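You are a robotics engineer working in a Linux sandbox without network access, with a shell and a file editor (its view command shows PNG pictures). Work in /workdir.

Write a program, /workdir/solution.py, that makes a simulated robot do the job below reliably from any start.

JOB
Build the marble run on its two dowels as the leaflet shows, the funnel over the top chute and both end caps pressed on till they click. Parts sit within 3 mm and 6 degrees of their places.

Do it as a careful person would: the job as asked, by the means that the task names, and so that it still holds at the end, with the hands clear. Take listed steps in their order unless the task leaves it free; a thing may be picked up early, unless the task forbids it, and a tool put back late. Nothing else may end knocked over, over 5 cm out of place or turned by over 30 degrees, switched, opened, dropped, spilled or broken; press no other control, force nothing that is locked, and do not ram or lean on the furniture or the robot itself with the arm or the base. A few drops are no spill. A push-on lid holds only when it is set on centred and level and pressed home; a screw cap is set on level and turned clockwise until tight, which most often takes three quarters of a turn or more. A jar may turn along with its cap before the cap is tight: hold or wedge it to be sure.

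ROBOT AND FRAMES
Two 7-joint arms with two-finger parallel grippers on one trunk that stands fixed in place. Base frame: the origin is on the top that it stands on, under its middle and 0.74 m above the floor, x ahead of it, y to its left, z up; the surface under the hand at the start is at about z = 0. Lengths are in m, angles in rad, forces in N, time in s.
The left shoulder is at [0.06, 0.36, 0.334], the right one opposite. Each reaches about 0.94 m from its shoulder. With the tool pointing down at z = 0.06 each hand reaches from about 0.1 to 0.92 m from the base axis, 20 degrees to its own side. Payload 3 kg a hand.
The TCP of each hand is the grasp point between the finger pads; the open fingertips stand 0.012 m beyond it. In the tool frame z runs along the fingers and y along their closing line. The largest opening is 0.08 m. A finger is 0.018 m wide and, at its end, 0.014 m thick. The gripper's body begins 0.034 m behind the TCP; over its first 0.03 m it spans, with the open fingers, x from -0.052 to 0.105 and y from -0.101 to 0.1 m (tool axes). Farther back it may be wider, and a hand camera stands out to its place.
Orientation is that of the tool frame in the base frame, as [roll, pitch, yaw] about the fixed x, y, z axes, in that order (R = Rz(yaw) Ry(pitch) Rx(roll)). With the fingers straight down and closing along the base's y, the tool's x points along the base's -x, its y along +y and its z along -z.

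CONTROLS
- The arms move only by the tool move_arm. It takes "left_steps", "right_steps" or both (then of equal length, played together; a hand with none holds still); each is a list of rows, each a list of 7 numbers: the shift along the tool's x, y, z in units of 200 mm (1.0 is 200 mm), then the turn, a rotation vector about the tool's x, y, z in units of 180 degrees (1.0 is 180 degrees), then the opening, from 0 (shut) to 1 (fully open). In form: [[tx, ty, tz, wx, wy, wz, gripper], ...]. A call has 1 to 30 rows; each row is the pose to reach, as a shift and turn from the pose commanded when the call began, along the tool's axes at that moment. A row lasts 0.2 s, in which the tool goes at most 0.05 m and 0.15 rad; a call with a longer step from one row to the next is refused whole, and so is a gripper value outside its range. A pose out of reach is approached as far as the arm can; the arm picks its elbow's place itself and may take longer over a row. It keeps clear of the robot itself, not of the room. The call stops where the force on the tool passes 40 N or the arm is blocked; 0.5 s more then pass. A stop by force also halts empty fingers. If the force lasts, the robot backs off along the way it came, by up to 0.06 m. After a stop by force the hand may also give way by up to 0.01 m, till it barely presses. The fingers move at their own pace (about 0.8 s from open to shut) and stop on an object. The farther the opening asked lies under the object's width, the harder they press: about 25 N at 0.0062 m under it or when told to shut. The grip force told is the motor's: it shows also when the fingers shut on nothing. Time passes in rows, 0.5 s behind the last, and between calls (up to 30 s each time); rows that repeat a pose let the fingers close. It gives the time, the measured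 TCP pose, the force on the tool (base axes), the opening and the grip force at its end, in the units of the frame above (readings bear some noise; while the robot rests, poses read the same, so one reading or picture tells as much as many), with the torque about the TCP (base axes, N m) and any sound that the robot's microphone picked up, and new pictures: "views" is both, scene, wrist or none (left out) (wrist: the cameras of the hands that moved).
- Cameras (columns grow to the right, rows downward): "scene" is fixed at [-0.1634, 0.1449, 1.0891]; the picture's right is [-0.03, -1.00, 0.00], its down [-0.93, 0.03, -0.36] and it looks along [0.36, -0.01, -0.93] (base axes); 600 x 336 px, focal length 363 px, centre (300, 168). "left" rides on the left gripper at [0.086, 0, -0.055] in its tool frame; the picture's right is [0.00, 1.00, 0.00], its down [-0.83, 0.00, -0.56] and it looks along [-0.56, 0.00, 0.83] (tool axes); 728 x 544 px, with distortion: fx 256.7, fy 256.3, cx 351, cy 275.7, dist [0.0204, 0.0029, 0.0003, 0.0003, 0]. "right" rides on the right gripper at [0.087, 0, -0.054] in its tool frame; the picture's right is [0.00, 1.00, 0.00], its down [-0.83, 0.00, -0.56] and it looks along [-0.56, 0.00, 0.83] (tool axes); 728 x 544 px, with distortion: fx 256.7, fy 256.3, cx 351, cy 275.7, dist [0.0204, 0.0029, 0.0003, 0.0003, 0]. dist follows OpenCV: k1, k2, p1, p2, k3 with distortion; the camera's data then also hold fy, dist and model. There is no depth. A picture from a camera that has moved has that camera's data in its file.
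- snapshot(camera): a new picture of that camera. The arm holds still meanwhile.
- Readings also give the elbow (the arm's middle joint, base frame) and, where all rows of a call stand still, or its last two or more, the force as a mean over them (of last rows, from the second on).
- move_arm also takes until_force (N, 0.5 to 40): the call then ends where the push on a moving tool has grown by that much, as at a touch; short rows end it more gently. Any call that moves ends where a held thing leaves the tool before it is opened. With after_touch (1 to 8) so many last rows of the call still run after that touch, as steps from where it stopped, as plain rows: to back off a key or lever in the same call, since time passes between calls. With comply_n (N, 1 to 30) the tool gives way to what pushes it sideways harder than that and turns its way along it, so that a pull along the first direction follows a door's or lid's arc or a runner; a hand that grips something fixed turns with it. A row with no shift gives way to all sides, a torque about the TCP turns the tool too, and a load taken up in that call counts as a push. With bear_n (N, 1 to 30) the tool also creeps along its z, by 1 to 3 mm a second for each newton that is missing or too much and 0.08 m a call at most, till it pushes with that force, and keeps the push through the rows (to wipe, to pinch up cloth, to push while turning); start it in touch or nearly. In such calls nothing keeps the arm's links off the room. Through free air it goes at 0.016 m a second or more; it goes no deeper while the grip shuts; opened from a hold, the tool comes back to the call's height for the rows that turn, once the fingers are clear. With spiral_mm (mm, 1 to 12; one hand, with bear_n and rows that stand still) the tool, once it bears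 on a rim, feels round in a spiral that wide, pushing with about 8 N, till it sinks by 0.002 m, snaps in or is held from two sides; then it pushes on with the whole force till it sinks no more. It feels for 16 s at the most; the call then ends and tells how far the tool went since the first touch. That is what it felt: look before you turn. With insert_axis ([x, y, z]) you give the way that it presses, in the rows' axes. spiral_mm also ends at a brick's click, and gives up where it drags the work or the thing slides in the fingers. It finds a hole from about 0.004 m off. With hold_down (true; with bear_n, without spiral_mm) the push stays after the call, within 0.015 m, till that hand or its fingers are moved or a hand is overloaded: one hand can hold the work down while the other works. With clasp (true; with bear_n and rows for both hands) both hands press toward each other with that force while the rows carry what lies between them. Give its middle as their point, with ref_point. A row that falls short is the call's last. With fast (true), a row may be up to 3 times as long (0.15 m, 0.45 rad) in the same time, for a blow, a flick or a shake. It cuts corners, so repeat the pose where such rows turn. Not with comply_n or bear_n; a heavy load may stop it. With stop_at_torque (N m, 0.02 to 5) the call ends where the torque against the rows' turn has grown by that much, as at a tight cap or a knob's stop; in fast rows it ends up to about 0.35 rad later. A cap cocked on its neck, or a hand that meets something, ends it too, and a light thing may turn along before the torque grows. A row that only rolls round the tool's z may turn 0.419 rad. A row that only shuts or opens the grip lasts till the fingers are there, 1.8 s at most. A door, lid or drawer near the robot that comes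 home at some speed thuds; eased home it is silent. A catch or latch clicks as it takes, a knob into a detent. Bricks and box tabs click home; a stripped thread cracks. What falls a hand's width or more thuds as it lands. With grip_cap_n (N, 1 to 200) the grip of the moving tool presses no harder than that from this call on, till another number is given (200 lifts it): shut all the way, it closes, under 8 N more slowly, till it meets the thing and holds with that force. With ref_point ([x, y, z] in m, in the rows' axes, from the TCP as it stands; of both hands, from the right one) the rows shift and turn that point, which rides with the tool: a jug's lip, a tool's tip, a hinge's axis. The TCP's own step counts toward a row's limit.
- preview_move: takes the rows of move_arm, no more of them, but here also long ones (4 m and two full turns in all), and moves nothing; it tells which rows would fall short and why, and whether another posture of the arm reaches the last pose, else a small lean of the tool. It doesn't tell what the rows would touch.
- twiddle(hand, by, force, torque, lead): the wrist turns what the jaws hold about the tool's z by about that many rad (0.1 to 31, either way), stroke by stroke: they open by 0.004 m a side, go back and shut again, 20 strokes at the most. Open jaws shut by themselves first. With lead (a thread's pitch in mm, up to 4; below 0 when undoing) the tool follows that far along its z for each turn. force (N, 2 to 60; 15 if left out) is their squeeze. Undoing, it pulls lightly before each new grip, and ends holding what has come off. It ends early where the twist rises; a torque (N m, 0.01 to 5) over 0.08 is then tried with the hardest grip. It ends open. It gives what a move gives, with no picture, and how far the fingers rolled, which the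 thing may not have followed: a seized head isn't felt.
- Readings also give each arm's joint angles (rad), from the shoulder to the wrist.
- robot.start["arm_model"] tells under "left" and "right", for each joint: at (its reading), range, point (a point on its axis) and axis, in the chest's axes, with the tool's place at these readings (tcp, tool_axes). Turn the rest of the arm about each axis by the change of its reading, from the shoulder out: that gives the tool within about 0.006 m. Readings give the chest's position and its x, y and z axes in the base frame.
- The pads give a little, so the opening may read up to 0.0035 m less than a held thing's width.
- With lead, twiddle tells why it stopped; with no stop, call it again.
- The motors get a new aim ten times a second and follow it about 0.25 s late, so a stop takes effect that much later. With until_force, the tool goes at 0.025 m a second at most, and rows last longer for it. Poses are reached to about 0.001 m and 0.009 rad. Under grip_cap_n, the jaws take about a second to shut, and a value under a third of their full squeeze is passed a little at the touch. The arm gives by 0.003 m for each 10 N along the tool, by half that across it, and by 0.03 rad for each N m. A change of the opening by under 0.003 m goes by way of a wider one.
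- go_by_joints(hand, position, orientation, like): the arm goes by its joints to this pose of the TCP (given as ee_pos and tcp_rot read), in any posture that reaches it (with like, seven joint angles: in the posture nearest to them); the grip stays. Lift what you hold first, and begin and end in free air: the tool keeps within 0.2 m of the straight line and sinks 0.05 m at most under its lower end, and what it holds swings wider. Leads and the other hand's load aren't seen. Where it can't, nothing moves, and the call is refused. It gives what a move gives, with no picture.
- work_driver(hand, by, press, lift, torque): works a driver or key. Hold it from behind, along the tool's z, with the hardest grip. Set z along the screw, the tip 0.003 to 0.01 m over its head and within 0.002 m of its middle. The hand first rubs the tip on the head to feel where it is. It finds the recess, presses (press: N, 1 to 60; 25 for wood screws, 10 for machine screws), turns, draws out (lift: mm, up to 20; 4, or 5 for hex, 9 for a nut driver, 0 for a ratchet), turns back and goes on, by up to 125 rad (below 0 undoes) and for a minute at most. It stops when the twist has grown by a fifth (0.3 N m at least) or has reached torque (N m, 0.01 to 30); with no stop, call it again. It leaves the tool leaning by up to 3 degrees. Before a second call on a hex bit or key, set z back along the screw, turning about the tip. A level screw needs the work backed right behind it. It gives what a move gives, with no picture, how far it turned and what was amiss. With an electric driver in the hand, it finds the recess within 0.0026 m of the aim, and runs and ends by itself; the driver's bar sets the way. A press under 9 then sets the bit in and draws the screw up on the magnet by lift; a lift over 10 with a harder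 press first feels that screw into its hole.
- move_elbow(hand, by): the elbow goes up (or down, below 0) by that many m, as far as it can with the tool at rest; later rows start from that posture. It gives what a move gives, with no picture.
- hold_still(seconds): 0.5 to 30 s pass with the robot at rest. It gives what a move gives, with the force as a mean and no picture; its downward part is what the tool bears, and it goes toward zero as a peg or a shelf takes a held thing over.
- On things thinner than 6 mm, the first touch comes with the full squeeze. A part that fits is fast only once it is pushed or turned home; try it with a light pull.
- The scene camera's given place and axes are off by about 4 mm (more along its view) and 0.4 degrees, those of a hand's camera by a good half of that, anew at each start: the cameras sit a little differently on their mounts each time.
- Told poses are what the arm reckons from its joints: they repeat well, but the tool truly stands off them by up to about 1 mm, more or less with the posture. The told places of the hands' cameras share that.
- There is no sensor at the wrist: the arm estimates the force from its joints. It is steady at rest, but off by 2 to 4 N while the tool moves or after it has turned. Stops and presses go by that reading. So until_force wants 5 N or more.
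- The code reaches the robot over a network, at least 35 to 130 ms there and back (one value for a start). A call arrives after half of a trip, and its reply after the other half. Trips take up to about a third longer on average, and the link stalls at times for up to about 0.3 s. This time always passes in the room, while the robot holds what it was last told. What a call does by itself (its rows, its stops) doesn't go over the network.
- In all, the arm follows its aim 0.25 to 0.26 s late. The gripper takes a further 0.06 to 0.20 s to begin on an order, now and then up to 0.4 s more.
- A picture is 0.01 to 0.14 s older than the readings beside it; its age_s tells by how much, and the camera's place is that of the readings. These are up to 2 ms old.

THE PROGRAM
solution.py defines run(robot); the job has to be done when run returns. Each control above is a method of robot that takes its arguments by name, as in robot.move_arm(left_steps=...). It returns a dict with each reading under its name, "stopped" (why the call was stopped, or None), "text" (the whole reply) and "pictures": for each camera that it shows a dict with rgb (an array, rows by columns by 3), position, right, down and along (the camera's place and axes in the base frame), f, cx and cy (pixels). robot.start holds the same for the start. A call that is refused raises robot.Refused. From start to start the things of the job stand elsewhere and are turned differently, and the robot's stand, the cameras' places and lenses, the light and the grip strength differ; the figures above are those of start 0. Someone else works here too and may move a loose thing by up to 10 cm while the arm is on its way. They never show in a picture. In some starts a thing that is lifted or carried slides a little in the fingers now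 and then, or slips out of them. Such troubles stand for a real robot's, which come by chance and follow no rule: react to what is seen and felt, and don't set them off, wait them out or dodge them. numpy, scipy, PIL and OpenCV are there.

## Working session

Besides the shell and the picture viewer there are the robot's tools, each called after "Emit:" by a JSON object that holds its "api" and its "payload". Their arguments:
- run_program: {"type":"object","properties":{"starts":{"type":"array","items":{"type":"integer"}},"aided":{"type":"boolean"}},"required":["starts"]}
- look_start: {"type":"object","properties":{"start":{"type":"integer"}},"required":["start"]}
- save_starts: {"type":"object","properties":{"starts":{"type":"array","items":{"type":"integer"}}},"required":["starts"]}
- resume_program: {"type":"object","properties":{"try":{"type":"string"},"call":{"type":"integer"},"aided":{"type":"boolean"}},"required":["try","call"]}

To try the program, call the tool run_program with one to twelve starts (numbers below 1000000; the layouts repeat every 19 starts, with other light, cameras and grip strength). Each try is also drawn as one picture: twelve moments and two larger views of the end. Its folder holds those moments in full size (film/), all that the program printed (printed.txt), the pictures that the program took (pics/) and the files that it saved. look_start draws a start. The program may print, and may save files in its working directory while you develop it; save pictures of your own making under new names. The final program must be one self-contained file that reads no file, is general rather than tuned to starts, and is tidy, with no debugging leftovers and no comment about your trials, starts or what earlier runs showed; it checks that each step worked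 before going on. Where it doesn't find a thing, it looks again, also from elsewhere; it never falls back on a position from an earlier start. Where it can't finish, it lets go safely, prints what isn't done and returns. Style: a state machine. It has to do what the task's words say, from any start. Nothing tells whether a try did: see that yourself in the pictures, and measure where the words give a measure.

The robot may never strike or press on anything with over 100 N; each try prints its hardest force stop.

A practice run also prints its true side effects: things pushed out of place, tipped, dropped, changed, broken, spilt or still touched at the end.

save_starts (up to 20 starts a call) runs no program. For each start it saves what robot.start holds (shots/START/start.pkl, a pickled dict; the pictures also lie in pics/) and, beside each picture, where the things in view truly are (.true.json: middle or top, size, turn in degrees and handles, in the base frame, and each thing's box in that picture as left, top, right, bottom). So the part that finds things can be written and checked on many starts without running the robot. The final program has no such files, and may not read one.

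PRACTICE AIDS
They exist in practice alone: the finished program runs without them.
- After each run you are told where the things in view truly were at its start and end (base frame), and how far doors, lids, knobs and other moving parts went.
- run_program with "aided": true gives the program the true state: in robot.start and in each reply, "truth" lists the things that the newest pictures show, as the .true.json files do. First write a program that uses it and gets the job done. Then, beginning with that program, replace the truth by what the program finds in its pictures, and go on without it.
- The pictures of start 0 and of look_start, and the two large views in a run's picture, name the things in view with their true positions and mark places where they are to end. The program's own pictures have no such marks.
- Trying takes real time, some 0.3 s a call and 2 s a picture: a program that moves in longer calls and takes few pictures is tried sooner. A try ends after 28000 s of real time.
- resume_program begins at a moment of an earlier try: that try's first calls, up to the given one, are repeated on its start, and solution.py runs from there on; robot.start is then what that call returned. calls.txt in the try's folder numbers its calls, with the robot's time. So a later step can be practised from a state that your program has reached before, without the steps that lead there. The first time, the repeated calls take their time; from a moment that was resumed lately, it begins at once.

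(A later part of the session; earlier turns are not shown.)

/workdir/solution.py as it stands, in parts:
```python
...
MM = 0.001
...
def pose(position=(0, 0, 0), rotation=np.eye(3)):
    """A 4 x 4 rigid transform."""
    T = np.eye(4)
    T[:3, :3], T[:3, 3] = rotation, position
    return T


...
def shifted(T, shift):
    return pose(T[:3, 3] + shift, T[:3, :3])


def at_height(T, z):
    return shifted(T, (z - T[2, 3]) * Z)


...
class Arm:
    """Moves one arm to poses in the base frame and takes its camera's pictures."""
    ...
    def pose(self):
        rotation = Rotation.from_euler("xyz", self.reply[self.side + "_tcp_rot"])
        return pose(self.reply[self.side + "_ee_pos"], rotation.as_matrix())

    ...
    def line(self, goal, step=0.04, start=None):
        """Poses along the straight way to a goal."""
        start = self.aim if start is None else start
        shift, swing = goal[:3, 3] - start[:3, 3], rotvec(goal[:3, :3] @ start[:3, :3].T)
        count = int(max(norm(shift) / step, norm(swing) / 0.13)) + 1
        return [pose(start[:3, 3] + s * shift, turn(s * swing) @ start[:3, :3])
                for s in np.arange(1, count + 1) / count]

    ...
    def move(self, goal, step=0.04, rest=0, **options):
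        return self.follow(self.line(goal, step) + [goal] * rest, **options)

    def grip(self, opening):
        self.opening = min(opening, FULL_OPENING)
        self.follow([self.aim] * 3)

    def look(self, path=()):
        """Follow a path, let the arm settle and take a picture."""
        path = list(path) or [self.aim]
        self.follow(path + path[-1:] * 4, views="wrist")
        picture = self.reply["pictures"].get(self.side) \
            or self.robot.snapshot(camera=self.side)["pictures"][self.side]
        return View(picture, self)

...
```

```bash
cd /workdir/dev; cat src/80_plan.py src/90_machine.py
```

```text
# ------------------------------------------------------------------ planning a step

@dataclass
class Step:
    """One part of the leaflet and its place on the base, in mm from the foot of the tall dowel."""
    shape: Shape
    x: float
    seat: float             # the part's height when it is home
    entries: tuple          # its heights where a hole meets a dowel's tip, or it meets the recess
    yaw: float = 0

    def at(self, height):
        return pose(np.array([self.x, 0, height]) * MM, turn(self.yaw * DEG * Z))

    @property
    def release(self):
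        """The palm can't pass a dowel's tip, so a spacer slides the rest of the way."""
        return self.entries[0] - 22 if self.shape in SPACERS else self.seat


SPACERS = (SHORT, MEDIUM, LONG)
LEAFLET = [Step(CUP, 192, 14.5, (18,)),
           Step(MEDIUM, 0, 18, (246,)), Step(SHORT, 220, 18, (192,)), Step(CHUTE, 0, 66, (246, 216)),
           Step(SHORT, 0, 80, (246,)), Step(LONG, 220, 56, (192,)), Step(CHUTE, 220, 128, (270, 192), 180),
           Step(LONG, 0, 118, (246,)), Step(SHORT, 220, 142, (192,)), Step(CHUTE, 0, 190, (246, 216)),
           Step(FUNNEL, 0, 204, (246,)),
           Step(CAP, 0, 236, (246,)), Step(CAP, 220, 182, (192,))]


def built(base, done):
    return [Part(step.shape, base.pose @ step.at(step.seat)) for step in LEAFLET[:done]]


@dataclass
class Plan:
    cost: float
    arm: Arm = None
    part: Part = None
    source: np.ndarray = None       # the part's pose, of those that look alike the one to grasp it by
    pick: np.ndarray = None         # the tool's pose for taking it
    goal: np.ndarray = None         # the part's pose where it is let go
    goals: object = None            # what else would do

    def __bool__(self):
        return bool(self.cost < np.inf)


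def spins(step):
    return np.array([pose(rotation=turn(angle * DEG * Z)) for angle in np.arange(0, 360, step)])


def grip_width(shape):
    return {CUP: 30, CAP: 28, CHUTE: 28}.get(shape, 20) * MM


def grip_opening(shape):
    return grip_width(shape) + (5.5 if shape is CHUTE else 8) * MM


@cache
def grasps(shape):
    """Ways to hold a part: the tool's pose in the part's frame, and a cost."""
    def hold(x, z, yaw, pitch, cost):
        return pose(np.array([x, 0, z]) * MM, tool_down(yaw * DEG, pitch * DEG)), cost

    pitches = (0, -7, 7, -14, 14, -21, 21, -29, 29, -37, 37, -45, 45, -60, 60, -75, 75, -90, 90)
    if shape is CHUTE:      # best with the camera raised over one end, so that it sees that hole
        ways = [hold(x, 17 - 0.141 * x, yaw, pitch, cost) for out, pitch, cost in (
            (100, -20, 0), (100, -25, 0.2), (92, -25, 0.4), (92, -30, 0.6), (80, -30, 1), (110, -25, 0.6),
            (103, -15, 1), (115, -10, 2.5), (130, 0, 3), (150, 0, 3.5), (135, 12, 4), (150, 20, 5))
            for x, yaw in ((out, 180), (220 - out, 0))]
    elif shape is FUNNEL:   # best with the bowl in front of the camera
        ways = [hold(0, 21, yaw, pitch, abs(pitch + 10) / 40 + abs(yaw) / 90)
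                for yaw in range(-180, 180, 15) for pitch in (-45, -35, -25, -10, 0, 15, 30)]
    elif shape is CUP:      # a little off its middle, to keep the fingers from the dowel beside the recess
        ways = [hold(-2, 18, 0, pitch, abs(pitch) / 60) for pitch in pitches]
    else:
        z = {CAP: 13, SHORT: 15}.get(shape, shape.high[2] / MM - 14)
        ways = [hold(0, z, 0, pitch, abs(pitch) / 30) for pitch in pitches]
    skin = cKDTree(shape.skin)
    return sorted(((G, cost) for G, cost in ways if skin.query(apply(G, HAND))[0].min() > 6 * MM
                   and skin.query(apply(G, fingers(grip_opening(shape))))[0].min() > 2.5 * MM), key=lambda way: way[1])


def squeeze_cost(clearance, least):
    return np.inf if clearance < least - 1e-6 else 8 * np.exp((least - clearance) / (4 * MM))


def pose_costs(arm, poses, opening, relief, finger_margin):
    """What speaks against each of some tool poses: tight places and awkward postures."""
    costs, tips = np.zeros(len(poses)), fingers(opening)
    for i, T in enumerate(poses):
        costs[i] = 0.5 * squeeze_cost(relief.clearance(apply(T, tips), sideways=True), finger_margin)
        if costs[i] < np.inf:
            costs[i] += squeeze_cost(relief.clearance(apply(T, HAND)), 2 * MM)
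    clear = np.flatnonzero(costs < np.inf)
    for share in (0, 0.3, 0.6, 1) if len(clear) else ():
        tools = np.array([shifted(T, share * max(TRAVEL_Z - T[2, 3], 0) * Z) for T in poses[clear]])
        q, reached = arm.chain.solve(tools)
        room = np.minimum(q - arm.chain.low, arm.chain.high - q).min(1)
        costs[clear] += np.where(reached, 1.5 * np.exp(-room / 0.1) + np.abs(q[:, 2]) + 0.05 * q[:, 4] ** 2
                                 + 0.5 * np.maximum(1.2 - q[:, 3], 0), np.inf)
        for i, T, links in zip(clear[reached], tools[reached], arm.chain.links(q)[reached]):
            from_itself = min(cdist(links[-5:], links[:8]).min() - 0.05, cdist(apply(T, HAND[::30]), links[:8]).min())
            costs[i] += 8 * np.exp((0.09 - from_itself) / 0.012)
            costs[i] += squeeze_cost(relief.clearance((links[-7:, None] + LINK_SKIN).reshape(-1, 3)), 6 * MM)
    for T in arm.refused:
        costs[(norm((poses - T)[:, :2, 3]) < 15 * MM) & (np.abs(poses - T).max((1, 2)) < 0.2)] += 15
    return costs


LINK_SKIN = ball(LINK_RADIUS - 4 * MM, 260)[:150]


def lowest(T, points):
    return (points @ T[2, :3]).min() + T[2, 3]


def lifted_off(T, part):
    """A grasp, raised as far as the fingertips need to stay off what the part rests on."""
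    floor = max(lowest(part.pose, part.shape.skin), 0)
    return shifted(T, max(floor + 1.5 * MM - lowest(T, fingers(grip_opening(part.shape))), 0) * Z)


def goals_on_base(base, step):
    """The poses in which a step's part may be let go on the base, and their costs, for any grasp."""
    turns = spins(7.5 if step.shape is CUP else 15 if step.shape.round else 360)
    return lambda grasp: (base.pose @ step.at(step.release) @ turns, 0, 2 * MM if step.shape is CUP else -np.inf)


def goals_on_table(shape, relief):
    """The poses in which a part may be set down in the open, as upright as a grasp allows."""
    spots = relief.open_spots((shape.body[:60] - shape.middle) @ turn(90 * DEG * Z))
    up = turn({CHUTE: 6.6, FUNNEL: -14}.get(shape, 0) * DEG * Y) @ Z
    tools = np.array([tool_down(90 * DEG, pitch * DEG) for pitch in range(-45, 30)])

    def goals(grasp):
        turns = tools @ grasp[:3, :3].T
        tilts = np.arccos(np.clip(turns[:, 2] @ up, -1, 1))
        if shape in SPACERS:        # a spacer that leans would topple
            tilts = 10 * np.minimum(tilts, np.abs(tilts - 90 * DEG) + 5 * DEG)
        ends = [resting(shape, spot, spin[:3, :3] @ turns[tilts.argmin()]).pose
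                for spot in spots for spin in spins(180 if shape is CHUTE else 20)]
        ends = [shifted(T, max(MM - lowest(T @ grasp, fingers(grip_opening(shape))), 0) * Z) for T in ends]
        return np.reshape(ends, (-1, 4, 4)), 6 * tilts.min(), 0
    return goals


def rate_goals(arm, shape, grasp, relief, goals, picks):
    """The goals that suit a grasp, and the cost of bringing the part to each from each of some tool poses."""
    ends, cost, finger_margin = goals(grasp)
    twists = [arm.chain.polar(T)[2] for T in (picks, ends @ grasp)]
    return ends, (cost + pose_costs(arm, ends @ grasp, grip_opening(shape), relief, finger_margin)
                  + 0.3 * np.abs(np.subtract.outer(*twists)))


def best_plan(arm, part, relief, goals):
    """The cheapest way for one arm to bring a part to one of its goals; its cost is infinite if there is none."""
    shape, best = part.shape, Plan(np.inf, arm, part)
    looks_same = [part] + [part.nudged(np.r_[0, 0, 0, np.pi * Y])] * (shape in SPACERS)
    alike = [same.pose @ spin for same in looks_same for spin in spins(10 if shape.round else 360)]
    for grasp, cost in grasps(shape):
        options = [(P, lifted_off(T, part)) for P in alike for T in [P @ grasp]
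                   if cost < best.cost and T[2, 2] < -0.45 and abs(T[2, 1]) < 0.4]
        if not options:
            continue
        picks = np.array([T for _, T in options])
        pick_costs = cost + pose_costs(arm, picks, grip_opening(shape), relief, 0) + 4 * np.abs(picks[:, 2, 1])
        if pick_costs.min() < best.cost:
            ends, costs = rate_goals(arm, shape, grasp, relief, goals, picks)
            costs += pick_costs[:, None]
            if costs.min(initial=np.inf) < best.cost:
                i, j = np.unravel_index(costs.argmin(), costs.shape)
                best = Plan(costs[i, j], arm, part, *options[i], ends[j], goals)
    return best


def cheapest(plans):
    return min(plans, key=lambda plan: plan.cost, default=Plan(np.inf))


# ------------------------------------------------------------------ the state machine

# From where each hand looks over the table: x, y (m), yaw and pitch (degrees).
LOOKOUTS = {"right": [(0.48, 0.06, 190, -15), (0.29, 0.10, 200, -25), (0.22, -0.05, 180, -20), (0.44, -0.06, 290, -10),
                      (0.31, -0.18, 250, -25), (0.44, -0.18, 170, -25), (0.50, -0.38, 180, -12), (0.37, -0.38, 150, -25)],
            "left": [(0.30, 0.66, 200, -25), (0.46, 0.63, 180, -20), (0.36, 0.50, 180, -28), (0.49, 0.40, 170, -15),
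                     (0.47, 0.20, 120, -10), (0.37, 0.28, 70, -5), (0.29, 0.16, 180, -25)]}
TOUCH = 6               # N


class Builder:
    """Each state is a method that returns the next state."""

    def __init__(self, robot):
        self.robot = robot
        self.arms = [Arm(robot, "left"), Arm(robot, "right")]
        self.base = self.clutter = self.plan = self.held = None
        self.loose, self.later, self.done, self.final = [], {}, 0, False

    @property
    def step(self):
        return LEAFLET[self.done]

    @property
    def stack(self):
        return built(self.base, self.done)

    def other(self, arm):
        return self.arms[arm is self.arms[0]]

    def relief(self, arm, without, done, loose=None):
        parts = [self.base, *built(self.base, done), *(self.loose if loose is None else loose)]
        return Relief(np.vstack([self.clutter, robot_points(arm, self.other(arm)),
                                 *(part.skin for part in parts if part is not without)]), self.base)

    def begin(self):
        for arm in self.arms:       # back from under the window sill
            arm.move(shifted(arm.aim, min(0.5 - arm.aim[0, 3], 0) * X))
        return self.survey

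    def survey(self):
        views = []
        for arm in sorted(self.arms, key=lambda arm: arm.parked):
            self.other(arm).park()
            arm.opening = FULL_OPENING
            spots = [pose([x, y, TRAVEL_Z], tool_down(yaw * DEG, pitch * DEG)) for x, y, yaw, pitch in LOOKOUTS[arm.side]]
            own = [arm.look(arm.sweep([T]) if count else arm.way_to(T)) for count, T in enumerate(spots)]
            if self.base is None:
                calibrate(arm, own)
            views += own
        self.take_stock(views)
        return self.choose

    def take_stock(self, views):
        bases = [rated(guess, best_views(guess, views, 8), loose_leeway(guess), built(guess, self.done))
                 for guess in guess_base(views) + [self.base] * bool(self.base)]
        for part in bases: note("found", part)  # dev
        base = max(bases, key=lambda base: base.score, default=Part(BASE, None))
        if base.score < 0.3:
            raise Trouble("the base is not to be seen")
        self.base, self.loose, self.later = base, [], {}
        for n in range(13): note("seat", n, self.seated(n, views))  # dev
        self.done = max([self.done] + [n + 1 for n in range(len(LEAFLET)) if self.seated(n, views).score > 0.42])
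        for shape, count in Counter(step.shape for step in LEAFLET[self.done:]).items():
            self.loose += find(shape, count, views, self.stack)
        self.clutter = np.vstack([apart_from(map_clutter(views), [self.base, *self.stack, *self.loose]),
                                  *map_leaflets(views)])
        for part in self.loose: note("found", part)  # dev

    def seated(self, number, views):
        """One step's part as the views show it at its place."""
        *below, part = built(self.base, number + 1)
        spread = leeway((0.7, 0.7, 1.5), (0.3, 0.3, 4 * (part.shape is FUNNEL)))
        return rated(part, best_views(part, views, 8), spread, [self.base, *below, *self.stack[number + 1:]])

    def around(self, part):
        """What may hide a part."""
        return [other for other in [MAST_PLATE, self.base, *self.stack, *self.loose] if other is not part]

    def direct(self, part, done=None, loose=None):
        done = self.done if done is None else done
        return cheapest(best_plan(arm, part, self.relief(arm, part, done, loose), goals_on_base(self.base, LEAFLET[done]))
                        for arm in self.arms)

    def detour(self, part, loose=None):
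        return cheapest(best_plan(arm, part, relief, goals_on_table(part.shape, relief))
                        for arm in self.arms for relief in [self.relief(arm, part, self.done, loose)])

    def cost_later(self, part):
        """How hard a part will be to take at the last step that can use it."""
        last = max(number for number, step in enumerate(LEAFLET) if step.shape is part.shape)
        if part not in self.later:
            self.later[part] = min(self.direct(part, last, []).cost, 25)
        return self.later[part]

    def choose(self):
        wanted = [part for part in self.loose if part.shape is self.step.shape]
        others = [part for part in self.loose if part not in wanted]
        plan = min(map(self.direct, wanted), key=lambda plan: plan.cost - 0.9 * self.cost_later(plan.part))
        self.final = bool(plan)
        plan = plan or cheapest(map(self.detour, wanted))
        if not plan:        # clear away a neighbour that is in the hand's way
            wish = cheapest(self.detour(part, []) for part in wanted)
            if wish:
                hand = apply(wish.pick, np.vstack([HAND, fingers(grip_opening(wish.part.shape))]))
                plan = cheapest(self.detour(part) for part in self.loose if part is not wish.part
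                                and Relief(part.skin, self.base).clearance(hand, sideways=True) < 6 * MM)
        elif self.step.shape is CHUTE:      # first fetch out what the growing run would shut in
            fetch = cheapest(self.detour(part) for part in others if self.cost_later(part) > 12
                             and self.detour(part, []).cost < self.cost_later(part) - 5)
            plan, self.final = fetch or plan, self.final and not fetch
        if not plan:
            raise Trouble(f"no way to take the {self.step.shape.name}")
        self.plan = plan
        note("STEP", self.done, "" if self.final else "DETOUR", self.plan)  # dev
        return self.approach

    def approach(self):
        plan, arm = self.plan, self.plan.arm
        self.other(arm).park()
        arm.opening = grip_opening(plan.part.shape) + 20 * MM
        arm.follow(arm.way_to(at_height(plan.pick, TRAVEL_Z)))
        arm.straighten()
        if not arm.can_follow(arm.line(plan.pick, 0.025) + arm.line(arm.aim, 0.025, plan.pick)):
            arm.refused.append(plan.pick)
            return self.choose
        view = arm.look(arm.line(at_height(plan.pick, max(plan.pick[2, 3] + 0.05, 0.1))))
        seen = rated(Part(plan.part.shape, plan.source), [view], loose_leeway(plan.part) * [1, 1, 0.25, 0.5, 0.5, 1], self.around(plan.part))
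        note("close", seen, (seen.middle - plan.part.middle) / MM)  # dev
        if seen.score < 0.35 or norm(seen.middle - plan.part.middle) > 5 * MM:
            raise Trouble(f"the {seen.shape.name} is not where it was")
        plan.pick[:2, 3] += (seen.middle - plan.part.middle)[:2]
        plan.part.pose = plan.source = seen.pose
        return self.grasp

    def grasp(self):
        plan, arm, shape = self.plan, self.plan.arm, self.plan.part.shape
        arm.opening = grip_opening(shape)
        arm.move(shifted(plan.pick, 0.028 * Z), step=0.015, rest=3)
        if arm.move(plan.pick, step=0.004, rest=2, until_force=TOUCH):
            note("touch on the way down", (arm.pose - plan.pick)[:3, 3] / MM)  # dev
        note("at pick", (arm.pose - plan.pick)[:3, 3] / MM, arm.width / MM)  # dev
        arm.grip(0)
        note("grip", arm.width / MM, arm.reply[arm.side + "_force"])  # dev
        held = inverse(arm.pose) @ plan.part.pose
        self.held = shifted(held, -held[1, 3] * Y * (shape is not CHUTE))
        self.check_hold()
        arm.move(shifted(arm.aim, 0.03 * Z), step=0.008)
        return self.carry if self.final else self.set_down

    def check_hold(self):
        if abs(self.plan.arm.width - grip_width(self.plan.part.shape) + MM) > 3.5 * MM:
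            raise Lost(f"the {self.plan.part.shape.name} is not in the fingers")

    def tool_at(self, height):
        """The tool's pose that has the held part over its place at a height."""
        place = self.base.pose @ self.step.at(height)
        if self.step.shape.round:
            place = pose(place[:3, 3], self.plan.goal[:3, :3])
        return place @ inverse(self.held)

    def set_down(self):
        plan, arm = self.plan, self.plan.arm
        down = plan.goal @ inverse(self.held)
        arm.follow(arm.way_to(shifted(down, 0.015 * Z)))
        self.check_hold()
        arm.move(down, step=0.003, rest=2, until_force=TOUCH)
        arm.grip(grip_opening(plan.part.shape) + 4 * MM)
        view = arm.look(arm.line(shifted(arm.aim, 0.07 * Z), 0.015))
        part = Part(plan.part.shape, plan.goal)
        part = rated(part, [view], loose_leeway(part) * [1, 1, 0.25, 0.5, 0.5, 1])
        note("set down", part)  # dev
        self.loose[self.loose.index(plan.part)] = part
        return self.choose

    def carry(self):
        arm, shape = self.plan.arm, self.step.shape
        over = self.tool_at(self.step.entries[0] + 22)
        spots = [shifted(over, x * X) for x in {CHUTE: (-0.13, 0.11), FUNNEL: (-0.04, 0.04)}.get(shape, [0])]
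        views = [arm.look(arm.line(T) if count else arm.way_to(T)) for count, T in enumerate(spots)]
        view = views[-1]
        self.check_hold()
        expected = Part(shape, view.tool @ self.held)
        spread = leeway((4, 0.7, 4), (0.7, 6, 0 if shape.round else 0.7 if shape is CHUTE else 5))
        part = fit(search(expected, [view], spread), [view], spread * [1, 1, 1, 1, 0.3, 1])
        change = inverse(expected.pose) @ part.pose  # dev
        note("in hand", part, change[:3, 3] / MM, rotvec(change[:3, :3]) / DEG, arm.width / MM)  # dev
        self.held = inverse(view.tool) @ part.pose
        base = fit(self.base, views, leeway((3, 3, 0.5), (0.1, 0.1, 1)), [part, *self.stack])
        note("base", base, (base.pose - self.base.pose)[:3, 3] / MM)  # dev
        self.base = base
        return self.insert

    def insert(self):
        arm, step = self.plan.arm, self.step
        arm.move(self.tool_at(step.entries[0] + 22), rest=1)
        for entry in step.entries:
            arm.move(self.tool_at(entry + 10), step=0.012)
            arm.move(self.tool_at(entry + 4), step=0.006, rest=3)
            touched = arm.move(self.tool_at(max(entry - 7, step.release)), step=0.0015, until_force=TOUCH)
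            note("entry", touched, (arm.pose - arm.aim)[:3, 3] / MM, arm.reply[arm.side + "_force"])  # dev
            if touched and step.shape not in (CUP, CAP):
                raise Trouble("missed")
        deeper = {CAP: 12}.get(step.shape, 0 if step.shape in SPACERS else 1)
        touched = arm.move(self.tool_at(step.release - deeper), step=0.001 if step.shape is CAP else 0.005,
                           until_force=35 if step.shape is CAP else TOUCH)
        note("down", touched, (arm.pose - self.tool_at(step.release))[:3, 3] / MM, arm.reply[arm.side + "_force"])  # dev
        arm.grip(grip_opening(step.shape))
        return self.verify

    def verify(self):
        arm, step = self.plan.arm, self.step
        view = arm.look(arm.line(shifted(arm.aim, 0.04 * Z)))
        expected = Part(step.shape, self.base.pose @ step.at(step.seat))
        part = self.seated(self.done, [view])
        note("verify", part, (part.pose - expected.pose)[:3, 3] / MM)  # dev
        self.loose.remove(self.plan.part)
        self.done += 1
        return self.choose if self.done < len(LEAFLET) else self.finish

    def finish(self):
        self.plan.arm.park()


def run(robot):
    builder = Builder(robot)
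    state = builder.begin
    while state:
        state = state()
```

```bash
cd /workdir/dev; cat notes.py rec.py dv.py lg.py pr.sh two.sh; ls ../runs
```

```text
# ---- development notes
_KIND = {'catch cup': CUP, 'short spacer': SHORT, 'medium spacer': MEDIUM, 'long spacer': LONG, 'marble chute': CHUTE, 'marble funnel': FUNNEL, 'red end cap': CAP, 'marble run base': BASE}
REC = None
def tool_text(T):
    yaw = heading(T[:3, 1]) + np.pi / 2
    return f"{np.round(T[:3, 3] / MM).astype(int)} yaw {yaw / DEG % 360:.0f} pitch {-rotvec(tool_down(yaw).T @ T[:3, :3])[1] / DEG:.0f}"
def _say(a):
    if isinstance(a, Part):
        e = Rotation.from_matrix(a.pose[:3, :3]).as_euler('xyz') / DEG
        s = f"{a.shape.name} {np.round(a.middle / MM, 1)} {np.round(e, 1)} sc {a.score:.2f}"
        T = [t for t in (REC and REC.truth or []) if _KIND.get(t['name']) is a.shape]
        if T:
            t = min(T, key=lambda t: norm(t['centre'] - a.middle)); s += f" <err {np.round((a.middle - t['centre']) / MM, 1)} y{t['yaw']:.0f} t{t['tilt']}>"
        return s
    if isinstance(a, Plan):
        return f"{a.arm.side} {a.part.shape.name} cost {a.cost:.1f} pick {tool_text(a.pick)} grasp {tool_text(inverse(a.source) @ a.pick)} to {tool_text(a.goal @ inverse(a.source) @ a.pick)}"
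    return f"{a:.2f}" if isinstance(a, float) else str(a)
def note(*a): print(f"[{REC.n if REC else ''}]", *map(_say, a), flush=True)


# ---- development recorder
import pickle as _pk, time as _time
class _Rec:
    def __init__(s, r):
        s._r = r; s.start = r.start; s.Refused = r.Refused; s._f = open('log.pkl', 'wb'); s.n = 0
        s._put('start', {}, r.start); s.truth = r.start.get('truth')
    def _put(s, name, kw, rep):
        d = dict(rep); d['pictures'] = {k: {a: b for a, b in v.items() if a != 'rgb'} for k, v in rep.get('pictures', {}).items()}
        _pk.dump((name, kw, d), s._f); s._f.flush()
    def __getattr__(s, name):
        def call(**kw):
            s.n += 1
            try: rep = getattr(s._r, name)(**kw)
            except s._r.Refused as e:
                s._put(name, kw, {'refused': str(e)}); print(f'  [{s.n}] REFUSED', name, e); raise
            s._put(name, kw, rep); s.truth = rep.get('truth') or s.truth
            extra = [l for l in rep['text'].split('\n') if not l.startswith(('left_', 'right_', 'chest', 'time_s', 'left joints', 'right joints', 'stops so far', 'taken'))]
            if extra: print(f'  [{s.n}]', name, ' | '.join(extra)[:260])
            return rep
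        return call
_run = run
def run(robot):
    global REC
    np.set_printoptions(precision=1, suppress=True, linewidth=200)
    REC = _Rec(robot); t = _time.time()
    try: _run(REC)
    except Exception:
        import traceback, sys; traceback.print_exc(limit=-3, file=sys.stdout)
    finally:
        print('real', round(_time.time() - t), 'cpu', round(_time.process_time())); print(' ' * 2500)
# dev helpers on top of the real code
import glob,pickle,time,os
_here=os.path.dirname(os.path.abspath(__file__))
for _f in sorted(glob.glob(_here+'/src/*.py')): exec(compile(open(_f).read(),_f,'exec'))
exec(open(_here+'/notes.py').read())
import lg
np.set_printoptions(precision=2,suppress=True,linewidth=200)
class FakeArm(Arm):
    def __init__(s,side,start=None):
        s.side=side; s.mount=np.eye(4); s.reply=start; s.parked=False
        if start: s.chain=Chain(start,side); s.aim=s.pose
def mkview(p,r,arm):
    arm.reply=r; return View(p,arm)
def load_views(d,first=1):
    P=lg.pics(d); st=P[0][3]; arms={s:FakeArm(s,st) for s in ('left','right')}; vs=[]; L=lg.load(d)
    for i,c,p,r in P:
        if i>=first and c!='scene':
            j=i
            while c+'_ee_pos' not in L[j][2]: j-=1
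            v=mkview(lg.rgb(p),L[j][2],arms[c]); v.call=i; vs.append(v)
    return vs,arms,st
def show(v,parts,P=None,half=None,out=400,others=(),gain=1.3,draw=True):
    if P is None: P=parts[0].middle
    if half is None: half=norm(parts[0].shape.high-parts[0].shape.low)*0.6
    e=v.camera[:3,3]; z=P-e; dist=norm(z); z=z/dist; x=unit(np.cross(z,Z)); y=np.cross(z,x)
    g=(np.arange(out)+0.5)/out*2-1
    uv=v.project(P+half*(g[None,:,None]*x+g[:,None,None]*y)).astype(np.float32)
    im=np.clip(cv2.remap(v.rgb[:,:,::-1].copy(),uv,None,cv2.INTER_CUBIC)*gain,0,255).astype(np.uint8)
    for p in parts if draw else ():
        q=apply(p.pose,v.edges(p,others)[:,:3])-e; s=dist/(q@z)
        for u,w in np.c_[(q@x*s/half+1)/2*out-.5,(q@y*s/half+1)/2*out-.5]:
            if abs(u)<1e4 and abs(w)<1e4: cv2.circle(im,(int(round(u*16)),int(round(w*16))),16,(255,0,255) if p.shape.colour in('green','teal') else (0,255,0),-1,cv2.LINE_AA,4)
    return im
def grid(ims,n,name='/tmp/a.png'):
    ims=list(ims)
    while len(ims)%n: ims.append(ims[0]*0)
    cv2.imwrite(name,np.vstack([np.hstack(ims[k:k+n]) for k in range(0,len(ims),n)]))
def label(im,t):
    cv2.putText(im,t,(3,14),0,0.45,(0,0,0),3); cv2.putText(im,t,(3,14),0,0.45,(0,255,255),1); return im
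def desc(p):
    e=Rotation.from_matrix(p.pose[:3,:3]).as_euler('xyz')/DEG
    return f"{p.shape.name:13s} {np.round(p.pose[:3,3]/MM,1)} {np.round(e,1)} {p.score:.2f}"
def views005():
    out=pickle.load(open(_here+'/../runs/005_start0/views.pkl','rb')); x=np.load(_here+'/fix005.npy'); a=FakeArm('right'); a.mount=nudged(np.eye(4),x[:6])
    vs=[mkview(r['pictures']['right'],r,a) for n,r in out]
    for v,e in zip(vs,x[6:].reshape(-1,6)): v.told=pose(v.told[:3,3]+e[:3],turn(e[3:])@v.told[:3,:3])
    return vs
def rundir(k): return glob.glob(f'{_here}/../runs/0[01][089]_start{k+19}')[0]
def truth_of(d):
    out={}
    for n,kw,r in lg.load(d):
        for t in r.get('truth') or []:
            if 'centre' in t: out.setdefault((t['name'],tuple(t['centre'])),t)
    return list(out.values())
def layout(k):
    f=f'{_here}/layouts.pkl'
    if not os.path.exists(f):
        import json
        L=[]
        for j in range(19):
            T={(t['name'],tuple(t['centre'])):t for t in truth_of(rundir(j))}
            L.append(list(T.values()))
        pickle.dump(L,open(f,'wb'))
    return pickle.load(open(f,'rb'))[k%19]
KIND={'catch cup':CUP,'short spacer':SHORT,'medium spacer':MEDIUM,'long spacer':LONG,'marble chute':CHUTE,'marble funnel':FUNNEL,'red end cap':CAP,'marble run base':BASE}
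def true_part(t):
    s=KIND[t['name']]; R=turn(t['yaw']*DEG*Z)@turn(t['tilt']*DEG*Y*(-1 if s is CHUTE else 1))
    return Part(s,pose(np.array(t['centre'])-R@s.middle,R))
def true_parts(k): return [true_part(t) for t in layout(k) if t['name'] in KIND]
def survey_views(k):
    vs,arms,st=load_views(rundir(k)); M=pickle.load(open(_here+'/mounts.pkl','rb'))
    for s,a in arms.items(): a.mount=M.get((k,s),np.eye(4))
    return vs,arms,st
def why(b,part=None):
    step=b.step; shape=step.shape
    for part in [part] if part else [p for p in b.loose if p.shape is shape]:
      for arm in b.arms:
        rel=b.relief(arm,part); turns=spins(15) if shape.round else [np.eye(4)]; o=''
        for G,c in grasps(shape):
            P=[lifted_off(T,part) for s in turns for T in [part.pose@s@G] if T[2,2]<-.45 and abs(T[2,1])<.4]
            if not P: continue
            Q=b.base.pose@step.at(step.release)@np.array(turns)@G; op=grip_opening(shape)
            o+=f"\n  {tool_text(G)}: pick {pose_costs(arm,np.array(P),op,rel,0).min():.1f} ({max(rel.clearance(apply(T,HAND)) for T in P)*1000:.0f},{max(rel.clearance(apply(T,fingers(op)),0) for T in P)*1000:.0f}) place {pose_costs(arm,Q,op,rel,-.002).min():.1f} ({max(rel.clearance(apply(T,HAND)) for T in Q)*1000:.0f})"
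        print(arm.side,desc(part),o)
def relief_pic(rel):
    H=rel.grown[::-1,::-1,0]; im=cv2.applyColorMap(np.clip(H*2000+10,0,255).astype(np.uint8),cv2.COLORMAP_TURBO); im[H==0]=0; return im
def sub(f,a,b):
    s=open(f).read(); assert s.count(a)==1,(f,a,s.count(a)); open(f,'w').write(s.replace(a,b,1))
SHAPES=[BASE,CHUTE,FUNNEL,CUP,CAP,SHORT,MEDIUM,LONG]
class R_: pass
def new_survey_dir(k):
    for d in sorted(glob.glob(f'{_here}/../runs/*_start*')):
        n,s=os.path.basename(d).split('_start')
        if int(n)>=12 and s.isdigit() and int(s)%19==k and len(glob.glob(d+'/pics/*.png'))>=18: return d
def offline(k,fresh=False):
    """a Builder with the true parts of a layout and the mapped clutter"""
    f=f'{_here}/cache/clutter{k}.pkl'; os.makedirs(_here+'/cache',exist_ok=True); tp=true_parts(k)
    if fresh or not os.path.exists(f):
        vs,arms,st=any_survey(k)
        low=map_clutter(vs); leaf=np.vstack(map_leaflets(vs)); fun=find(FUNNEL,1,vs); st=dict(st); st['pictures']={}
        pickle.dump((low,leaf,st,[p.pose for p in fun]),open(f,'wb'))
    low,leaf,st,fun=pickle.load(open(f,'rb'))
    r=R_(); r.start=st; b=Builder(r); b.base=[p for p in tp if p.shape is BASE][0]; b.loose=[]
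    for p in tp:
        if p.shape is FUNNEL and fun: p.pose=fun[0]
        if p.shape is not BASE and not any(norm(p.middle-o.middle)<.005 for o in b.loose): b.loose.append(p)
    b.clutter=np.vstack([apart_from(low,tp),leaf]); return b
def dir_survey(d):
    vs,arms,st=load_views(d); f=d+'/mounts.pkl'
    if not os.path.exists(f):
        for a in arms.values(): calibrate(a,[v for v in vs[:15] if v.arm is a])
        pickle.dump({s:a.mount for s,a in arms.items()},open(f,'wb'))
    for s,m in pickle.load(open(f,'rb')).items(): arms[s].mount=m
    return vs,arms,st
def any_survey(k):
    d=new_survey_dir(k)
    if not d: return survey_views(k)
    vs,arms,st=dir_survey(d); return vs[:15],arms,st
def pic_at(d,call):
    for i,c,p,r in lg.pics(f'{_here}/../runs/{d}'):
        if i==call and c!='scene': return label(cv2.imread(p['file']),f'{d} {call}')
import pickle
def load(d):
    out=[]
    with open(d+'/log.pkl','rb') as f:
        while True:
            try: out.append(pickle.load(f))
            except EOFError: break
    return out
import glob,cv2
def pics(d):
    """list of (call index, camera, picture dict with rgb, reply)"""
    L=load(d); files={c:sorted(glob.glob(f'{d}/pics/*_{c}.png'),key=lambda p:int(p.split('/')[-1].split('_')[0])) for c in ('left','right','scene')}; out=[]
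    for i,(n,kw,r) in enumerate(L):
        for c,p in r.get('pictures',{}).items():
            p=dict(p); p['file']=files[c].pop(0); out.append((i,c,p,r))
    return out
def rgb(p):
    p['rgb']=cv2.imread(p['file'])[:,:,::-1].copy(); return p
#!/bin/bash
# pr.sh run-prefix [grep -v pattern]
for d in /workdir/runs/$1*; do echo "== $(basename $d)"; grep -v '^ *$' $d/printed.txt | grep -v -E "^  File|^    |^Traceback|\] found|${2:-ZZZZ}" | cut -c1-${W:-220}; done
#!/bin/bash
export OMP_NUM_THREADS=1 OPENBLAS_NUM_THREADS=1; s=$1; shift; n=$(( ($#+1)/2 ))
(python $s "${@:1:$n}" > /tmp/o1 2>&1 & python $s "${@:$((n+1))}" > /tmp/o2 2>&1; wait); cat /tmp/o1 /tmp/o2
002_start3
003_start0
004_start0
005_start0
006_start0
007_start0
008_start19
009_start20
009_start21
009_start22
009_start23
009_start24
009_start25
009_start26
009_start27
009_start28
010_start29
010_start30
010_start31
010_start32
010_start33
010_start34
010_start35
010_start36
010_start37
011_start30
012_start19
012_start21
012_start23
013_start23
013_start4
014_start19
014_start23
014_start4
015_start23
```

```bash
cd /workdir/dev; ./pr.sh 015; tail -50 ../runs/015_start23/calls.txt | cut -c1-200; ls ../runs/015_start23 ../runs/015_start23/film
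```

```text
== 015_start23
[24] seat 0 cup [365.7 -35.8  22.2] [ -0.   -0.  -89.8] sc 0.01 <err [-0.3  0.2 -0.8] y-81 t0>
[24] seat 1 medium spacer [364.7 156.   43.5] [ -0.   -0.  -89.8] sc 0.09 <err [-0.3 -0.   1.5] y-60 t0>
[24] seat 2 short spacer [366.6 -64.5  30.4] [  0.    0.  -89.8] sc 0.00 <err [ 0.6 -0.5  0.4] y-145 t0>
[24] seat 3 chute [365.4  46.7  64.3] [  0.    0.2 -89.8] sc 0.32 <err [-0.6 -0.3  0.3] y-90 t0>
[24] seat 4 short spacer [365.4 156.2  92.9] [  0.    0.  -89.8] sc 0.01 <err [-0.6  0.2  0.9] y-28 t0>
[24] seat 5 long spacer [366.4 -63.7  92.6] [ -0.    0.1 -89.8] sc 0.20 <err [0.4 0.3 0.6] y-164 t0>
[24] seat 6 chute [365.6  46.8 125.3] [ 0.   0.1 90.2] sc 0.46 <err [ 0.6 -0.2 -0.7] y90 t0>
[24] seat 7 long spacer [365.4 156.3 153.9] [  0.1   0.2 -89.8] sc 0.67 <err [ 0.4  0.3 -0.1] y-130 t0>
[24] seat 8 short spacer [366.6 -63.8 154.4] [  0.    0.  -89.8] sc 0.00 <err [  0.6   0.2 124.4] y-145 t0>
[24] seat 9 chute [366.8  46.7 190. ] [  0.1  -0.  -89.8] sc 0.17 <err [ 1.8 -0.3 64. ] y90 t0>
[24] seat 10 funnel [365.5 126.1 223.5] [  0.   -0.  -90.2] sc 0.00 <err [165.5 257.1 209.5] y-56 t14>
[24] seat 11 end cap [365.3 155.8 242.8] [ -0.    0.  -89.8] sc 0.00 <err [115.3   7.8 235.8] y153 t0>
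[24] seat 12 end cap [365.8 -63.7 189. ] [  0.    0.  -89.8] sc 0.00 <err [213.8 -23.7 182. ] y-68 t0>
[24] STEP 8  right short spacer cost 7.1 pick [ 143 -224   17] yaw 260 pitch -45 grasp [ 0  0 18] yaw 0 pitch -45 to [366 -64 188] yaw 240 pitch -45
  [28] preview_move every row is in reach
[29] close short spacer [ 143.5 -222.7   11.3] [  -0.2   -0.1 -100. ] sc 0.76 <err [ 0.5  0.3 -0.7] y177 t0> [ 0.4  0.8 -0. ]
[31] at pick [-0.2 -0.5 -0.1] 28.00
[32] grip 19.00 [-0.9, 1.7, 2.9]
[35] in hand short spacer [366.2 -64.6 227.7] [  -0.     0.7 -119.7] sc 0.68 <err [0.2 0.4 0.7] y158 t0> [0.4 0.  1.1] [-0.1  0.7 -0. ] 19.00
[35] base base [366.3  46.2 123.5] [  0.  -0. -90.] sc 0.87 <err [0.3 0.2 0.5] y-90 t0> [ 0.9 -0.1  0. ]
[39] entry False [ 0.  -0.2  0.6] [-0.2, 2.5, -0.3]
[40] down False [0.1 0.  0.3] [0.6, -1.8, 1.0]
[42] verify short spacer [367.  -64.  154.2] [  0.   0. -90.] sc 0.63 <err [0.  0.  0.2] y158 t0> [ 0.7 -0.1 -0.3]
[42] STEP 9  right chute cost 1.8 pick [360 293  36] yaw 192 pitch -20 grasp [120   0   0] yaw 0 pitch -20 to [366  36 191] yaw 270 pitch -20
  [44] preview_move every row is in reach
[45] close chute [370.6 295.9  34. ] [   0.2    0.1 -168.2] sc 0.58 <err [ 0.6 -0.1  0. ] y-168 t0> [ 0.7  0.4 -0.1]
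[47] at pick [ 0.3 -0.2 -0.1] 33.00
[48] grip 26.70 [0.5, -1.3, 1.4]
[52] in hand chute [477.1  46.  265.9] [ -0.2  -0.6 -90. ] sc 0.69 <err [ 0.1 -0.  -0.1] y-90 t0> [-0.3  0.4 -1.3] [-0.2 -0.5  0. ] 26.70
[52] base base [365.9  46.4 123.7] [ -0.   -0.  -89.7] sc 0.58 <err [-0.1  0.4  0.7] y-90 t0> [-1.1  0.2  0.2]
[56] entry False [-0.4 -0.3  0.4] [-2.0, -1.1, -1.3]
[59] entry False [0.1 0.2 1. ] [0.0, -0.3, -1.0]
[60] down False [-0.2 -0.4 -0.6] [-0.4, 2.1, 0.3]
[62] verify chute [366.1  45.8 187. ] [ -0.1  -0.3 -89.7] sc 0.54 <err [ 0.1 -0.2 -1. ] y-90 t0> [ 0.2 -0.6 -2.2]
[62] STEP 10  right funnel cost 3.4 pick [ 184 -106   22] yaw 273 pitch -20 grasp [ 0  0 21] yaw 330 pitch -35 to [365 156 226] yaw 240 pitch -35
  [64] preview_move every row is in reach
[65] close funnel [ 200.8 -130.2   13.4] [  5.9  13.2 -56.5] sc 0.64 <err [ 0.8  0.8 -0.6] y-56 t14> [0.3 0.6 0.6]
[67] at pick [-0.4 -0.   0.7] 27.80
[68] grip 18.20 [-1.6, 0.1, -0.1]
[72] in hand funnel [403.  125.6 289.3] [ -0.2  -0.9 -95.8] sc 0.73 <err [1.  0.6 0.3] y-96 t1> [-0.2  0.7  0.5] [-0.2 -0.8 -6. ] 18.00
[72] base base [365.8  46.7 123.7] [ -0.    0.  -89.8] sc 0.44 <err [-0.2  0.7  0.7] y-90 t0> [0.3 0.3 0.1]
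[76] entry False [-0.  -0.2  0.3] [1.4, 2.0, 1.6]
[77] down False [ 0.   0.2 -0.2] [-1.1, -1.7, -1.0]
[79] verify funnel [365.3 124.9 221.6] [ -0.2   0.5 -90.5] sc 0.66 <err [ 0.3 -0.1 -0.4] y-91 t2> [-0.1 -0.5 -1.9]
[79] STEP 11  right end cap cost 0.3 pick [250 148  14] yaw 190 pitch 0 grasp [ 0  0 14] yaw 0 pitch 0 to [366 157 251] yaw 180 pitch -0
  [81] preview_move every row is in reach
[82] close end cap [250.4 148.5   5.8] [   0.    0. -170.] sc 0.71 <err [ 0.4  0.5 -1.2] y153 t0> [ 0.7  0.5 -0.1]
[84] at pick [-0.3 -0.5  0.4] 36.00
[85] grip 26.70 [0.5, 2.0, 2.4]
[87] in hand end cap [365.5 156.4 276.8] [  -0.5   -1.9 -180. ] sc 0.77 <err [ 0.5  0.4 -0.2] y144 t0> [ 0.2 -0.   0.5] [-0.5 -1.9 -0. ] 26.70
[87] base base [365.8  46.4 123.6] [ -0.    0.  -89.9] sc 0.56 <err [-0.2  0.4  0.6] y-90 t0> [ 0.1 -0.2 -0.2]
[91] entry False [ 0.3  0.  -0.2] [-1.3, 1.3, -1.4]
[92] down False [0.3 0.3 1.5] [0.3, -3.5, 25.3]
[94] verify end cap [366.  156.6 244.5] [ -0.1  -0.  -89.9] sc 0.35 <err [ 1.  -0.4 -0.5] y144 t0> [0.4 0.2 1.4]
[94] STEP 12  left end cap cost 1.2 pick [152 -40  16] yaw 310 pitch 21 grasp [ 0  0 18] yaw 0 pitch 21 to [366 -64 200] yaw 330 pitch 21
  [102] preview_move every row is in reach
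[103] close end cap [150.2 -37.7   5. ] [ -0.1  -0.1 -50. ] sc 0.75 <err [-1.8  2.3 -2. ] y-68 t0> [-1.4  2.6 -0. ]
[105] at pick [ 0.  -0.1  0.3] 36.00
[106] grip 26.20 [0.6, -0.4, -0.5]
[108] in hand end cap [366.5 -63.5 223.1] [ -0.7  -0.3 -29.8] sc 0.69 <err [-2.5  1.5  0.1] y-48 t1> [-0.1 -0.1  1.9] [-0.9 -0.1 -0. ] 26.20
[108] base base [365.1  47.  123.9] [  0.   -0.  -89.9] sc 0.66 <err [-0.9  1.   0.9] y-90 t0> [-0.7  0.5  0.3]
  [112] move_arm stopped in row 7 (left hand): the force on the tool changed by as much as was asked; the commanded pose now lies on the row's line, as far along as the tool got
[112] entry True [-0.6 -0.3 -0. ] [-0.1, 2.3, 1.0]
  [113] move_arm heard: snap
[113] down False [ 0.4 -2.1  0.4] [-7.7, 3.4, 30.4]
  [114] move_arm heard: pop
[115] verify end cap [364.2 -64.6 189.9] [  0.1  -0.1 -89.9] sc 0.61 <err [-1.8  1.4 -1.1] y-33 t0> [-1.2 -1.6  0.4]
real 459 cpu 38
234 734.7 s move_arm
235 735.7 s move_arm
236 737.5 s move_arm
237 738.8 s move_arm
238 739.8 s move_arm
239 741.2 s move_arm
240 743.5 s move_arm
241 745.7 s move_arm
242 747.3 s move_arm
243 748.9 s move_arm
244 756.5 s move_arm
245 756.6 s preview_move
246 759.4 s move_arm
247 761.5 s move_arm
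248 763.9 s move_arm
249 765.3 s move_arm
250 766.7 s move_arm
251 771.5 s move_arm
252 772.6 s move_arm
253 773.6 s move_arm
254 775.2 s move_arm
255 777.4 s move_arm
256 781.2 s move_arm
257 783.6 s move_arm
258 785.4 s move_arm
259 793.7 s move_arm
260 796.9 s move_arm
261 800.0 s go_by_joints
262 807.4 s move_arm
263 814.0 s move_arm
264 817.6 s move_arm
265 820.1 s go_by_joints
266 820.2 s preview_move
267 823.0 s move_arm
268 825.0 s move_arm
269 827.5 s move_arm
270 828.9 s move_arm
271 830.3 s move_arm
272 836.5 s move_arm
273 837.6 s move_arm
274 838.4 s move_arm
275 840.0 s move_arm
276 842.0 s move_arm
277 846.6 s move_arm
278 849.5 s move_arm
279 851.3 s move_arm
280 857.9 s move_arm
281 865.3 s move_arm
282 869.3 s move_arm
283 872.0 s go_by_joints
../runs/015_start23:
calls.txt
film
film.png
log.pkl
pics
printed.txt
solution.py

../runs/015_start23/film:
00_0s.png
01_29s.png
02_64s.png
03_124s.png
04_158s.png
05_202s.png
06_257s.png
07_325s.png
08_412s.png
09_580s.png
10_735s.png
11_872s.png
```

View /workdir/start0/pics/000_scene.png

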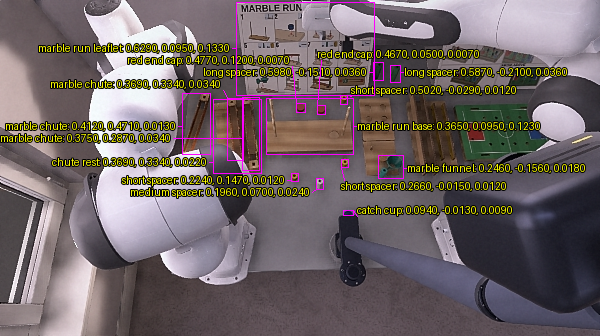

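```bash
cd /workdir/dev; cat > exp_cap.py <<'EOF'


def run(robot):
    arm = Arm(robot, "right")
    top = 0.251
    print(arm.pose)
    arm.grip(0)
    over = at_height(arm.aim, top + 0.012 + 0.006)
    arm.move(over, step=0.01, rest=4)
    print("free", arm.reply["right_force"])
    for depth in (-2, 0, 2, 4, 6, 8, 10, 12, 13, 14, 15, 16, 17):
        try:
            arm.move(at_height(over, top + 0.012 - depth * MM), step=0.001, rest=3)
        except Trouble as e:
            print("trouble", e); break
        print(depth, arm.pose[:3, 3] / MM, arm.reply["right_force"], arm.reply["right_moment"], [(t["name"], t["centre"], t["tilt"]) for t in arm.reply.get("truth", []) if "cap" in t["name"] or "base" in t["name"]])
        if "snap" in arm.reply["text"]: break
    arm.move(over, step=0.003)
    arm.opening = 0.04
    arm.look(arm.line(shifted(over, 0.03 * Z)))
    print([(t["name"], t["centre"], t["tilt"]) for t in arm.reply.get("truth", []) if "cap" in t["name"] or "base" in t["name"]])
EOF
cat > exp.sh <<'EOF'
#!/bin/sh
cd /workdir/dev; cat src/*.py $1 notes.py rec.py > ../solution.py; python -m py_compile ../solution.py && echo built
EOF
chmod +x exp.sh; ./exp.sh exp_cap.py
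```

```text
built
```

Emit:
{"api": "resume_program", "payload": {"try": "015_start23", "call": 258, "aided": true}}

```text
start 23: the program ran to its end; ended at 802 s after 9 calls; force stops 0; side effects: none; picture: runs/016_start23/film.png
truly, at the start (base frame, m): catch cup middle [0.265, 0.019, 0.009], turned -37.0 degrees; short spacer middle [0.307, -0.22, 0.016], turned -79.0 degrees; medium spacer middle [0.196, -0.242, 0.024], turned -110.0 degrees; marble chute middle [0.361, 0.343, 0.034], turned -168.0 degrees; short spacer middle [0.143, -0.223, 0.012], turned 177.0 degrees; long spacer middle [0.488, -0.083, 0.036], turned -155.0 degrees; marble chute middle [0.37, 0.296, 0.034], turned -168.0 degrees; short spacer middle [0.47, -0.027, 0.012], turned -138.0 degrees; long spacer middle [0.287, -0.137, 0.04], turned -176.0 degrees; marble chute middle [0.185, 0.194, 0.013], turned 85.0 degrees; marble funnel middle [0.2, -0.131, 0.014], turned -56.0 degrees; red end cap middle [0.25, 0.148, 0.007], turned 153.0 degrees; red end cap middle [0.152, -0.04, 0.007], turned -68.0 degrees; marble run leaflet middle [0.629, 0.045, 0.133], turned -90.0 degrees; marble run base middle [0.365, 0.045, 0.123], turned -90.0 degrees; chute rest middle [0.37, 0.296, 0.022], turned -78.0 degrees
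truly, at the end (base frame, m): catch cup middle [0.366, -0.035, 0.023], turned -82.0 degrees; medium spacer middle [0.365, 0.156, 0.042], turned -60.0 degrees; marble chute middle [0.365, 0.047, 0.126], turned 90.0 degrees; short spacer middle [0.366, -0.064, 0.154], turned 158.0 degrees; long spacer middle [0.365, 0.157, 0.154], turned -130.0 degrees; marble chute middle [0.365, 0.046, 0.188], turned -90.0 degrees; short spacer middle [0.366, -0.064, 0.03], turned -145.0 degrees; long spacer middle [0.366, -0.063, 0.092], turned -164.0 degrees; marble chute middle [0.365, 0.047, 0.064], turned -90.0 degrees; marble funnel middle [0.365, 0.125, 0.222], turned -91.0 degrees; red end cap middle [0.365, 0.156, 0.243], turned 144.0 degrees; red end cap middle [0.152, -0.04, 0.007], turned -68.0 degrees; marble run base middle [0.365, 0.046, 0.123], turned -90.0 degrees; chute rest middle [0.37, 0.296, 0.022], turned -78.0 degrees; marble run leaflet middle [0.629, 0.045, 0.133], turned -90.0 degrees
```

```bash
cd /workdir/dev; W=300 ./pr.sh 016
```

```text
== 016_start23
[[-1.   0.   0.   0.4]
 [ 0.   1.  -0.   0.2]
 [-0.  -0.  -1.   0.3]
 [ 0.   0.   0.   1. ]]
free [1.3, 0.0, -0.9]
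-2 [364.8 156.3 265.3] [1.0, -1.8, 0.0] [0.23, 0.17, -0.05] [('red end cap', [0.365, 0.157, 0.245], 0), ('red end cap', [0.152, -0.04, 0.007], 0), ('marble run base', [0.366, 0.046, 0.123], 0)]
0 [364.9 156.6 263.6] [0.3, -1.2, 2.5] [0.21, 0.16, -0.02] [('red end cap', [0.365, 0.157, 0.244], 1), ('red end cap', [0.152, -0.04, 0.007], 0), ('marble run base', [0.366, 0.046, 0.123], 0)]
2 [364.8 156.7 263.4] [-0.7, -1.8, 5.7] [0.2, 0.1, -0.01] [('red end cap', [0.365, 0.157, 0.244], 1), ('red end cap', [0.152, -0.04, 0.007], 0), ('marble run base', [0.366, 0.046, 0.123], 0)]
4 [364.8 156.6 263.2] [-2.2, -3.0, 9.5] [0.13, 0.01, -0.06] [('red end cap', [0.365, 0.157, 0.244], 2), ('red end cap', [0.152, -0.04, 0.007], 0), ('marble run base', [0.366, 0.046, 0.123], 0)]
  [7] move_arm heard: snap
6 [364.6 156.5 262.4] [-1.3, -4.9, 12.9] [0.23, 0.24, -0.07] [('red end cap', [0.365, 0.157, 0.243], 1), ('red end cap', [0.152, -0.04, 0.007], 0), ('marble run base', [0.365, 0.046, 0.123], 0)]
[('red end cap', [0.365, 0.156, 0.243], 0), ('red end cap', [0.152, -0.04, 0.007], 0), ('marble run base', [0.365, 0.046, 0.123], 0)]
real 49 cpu 1
```

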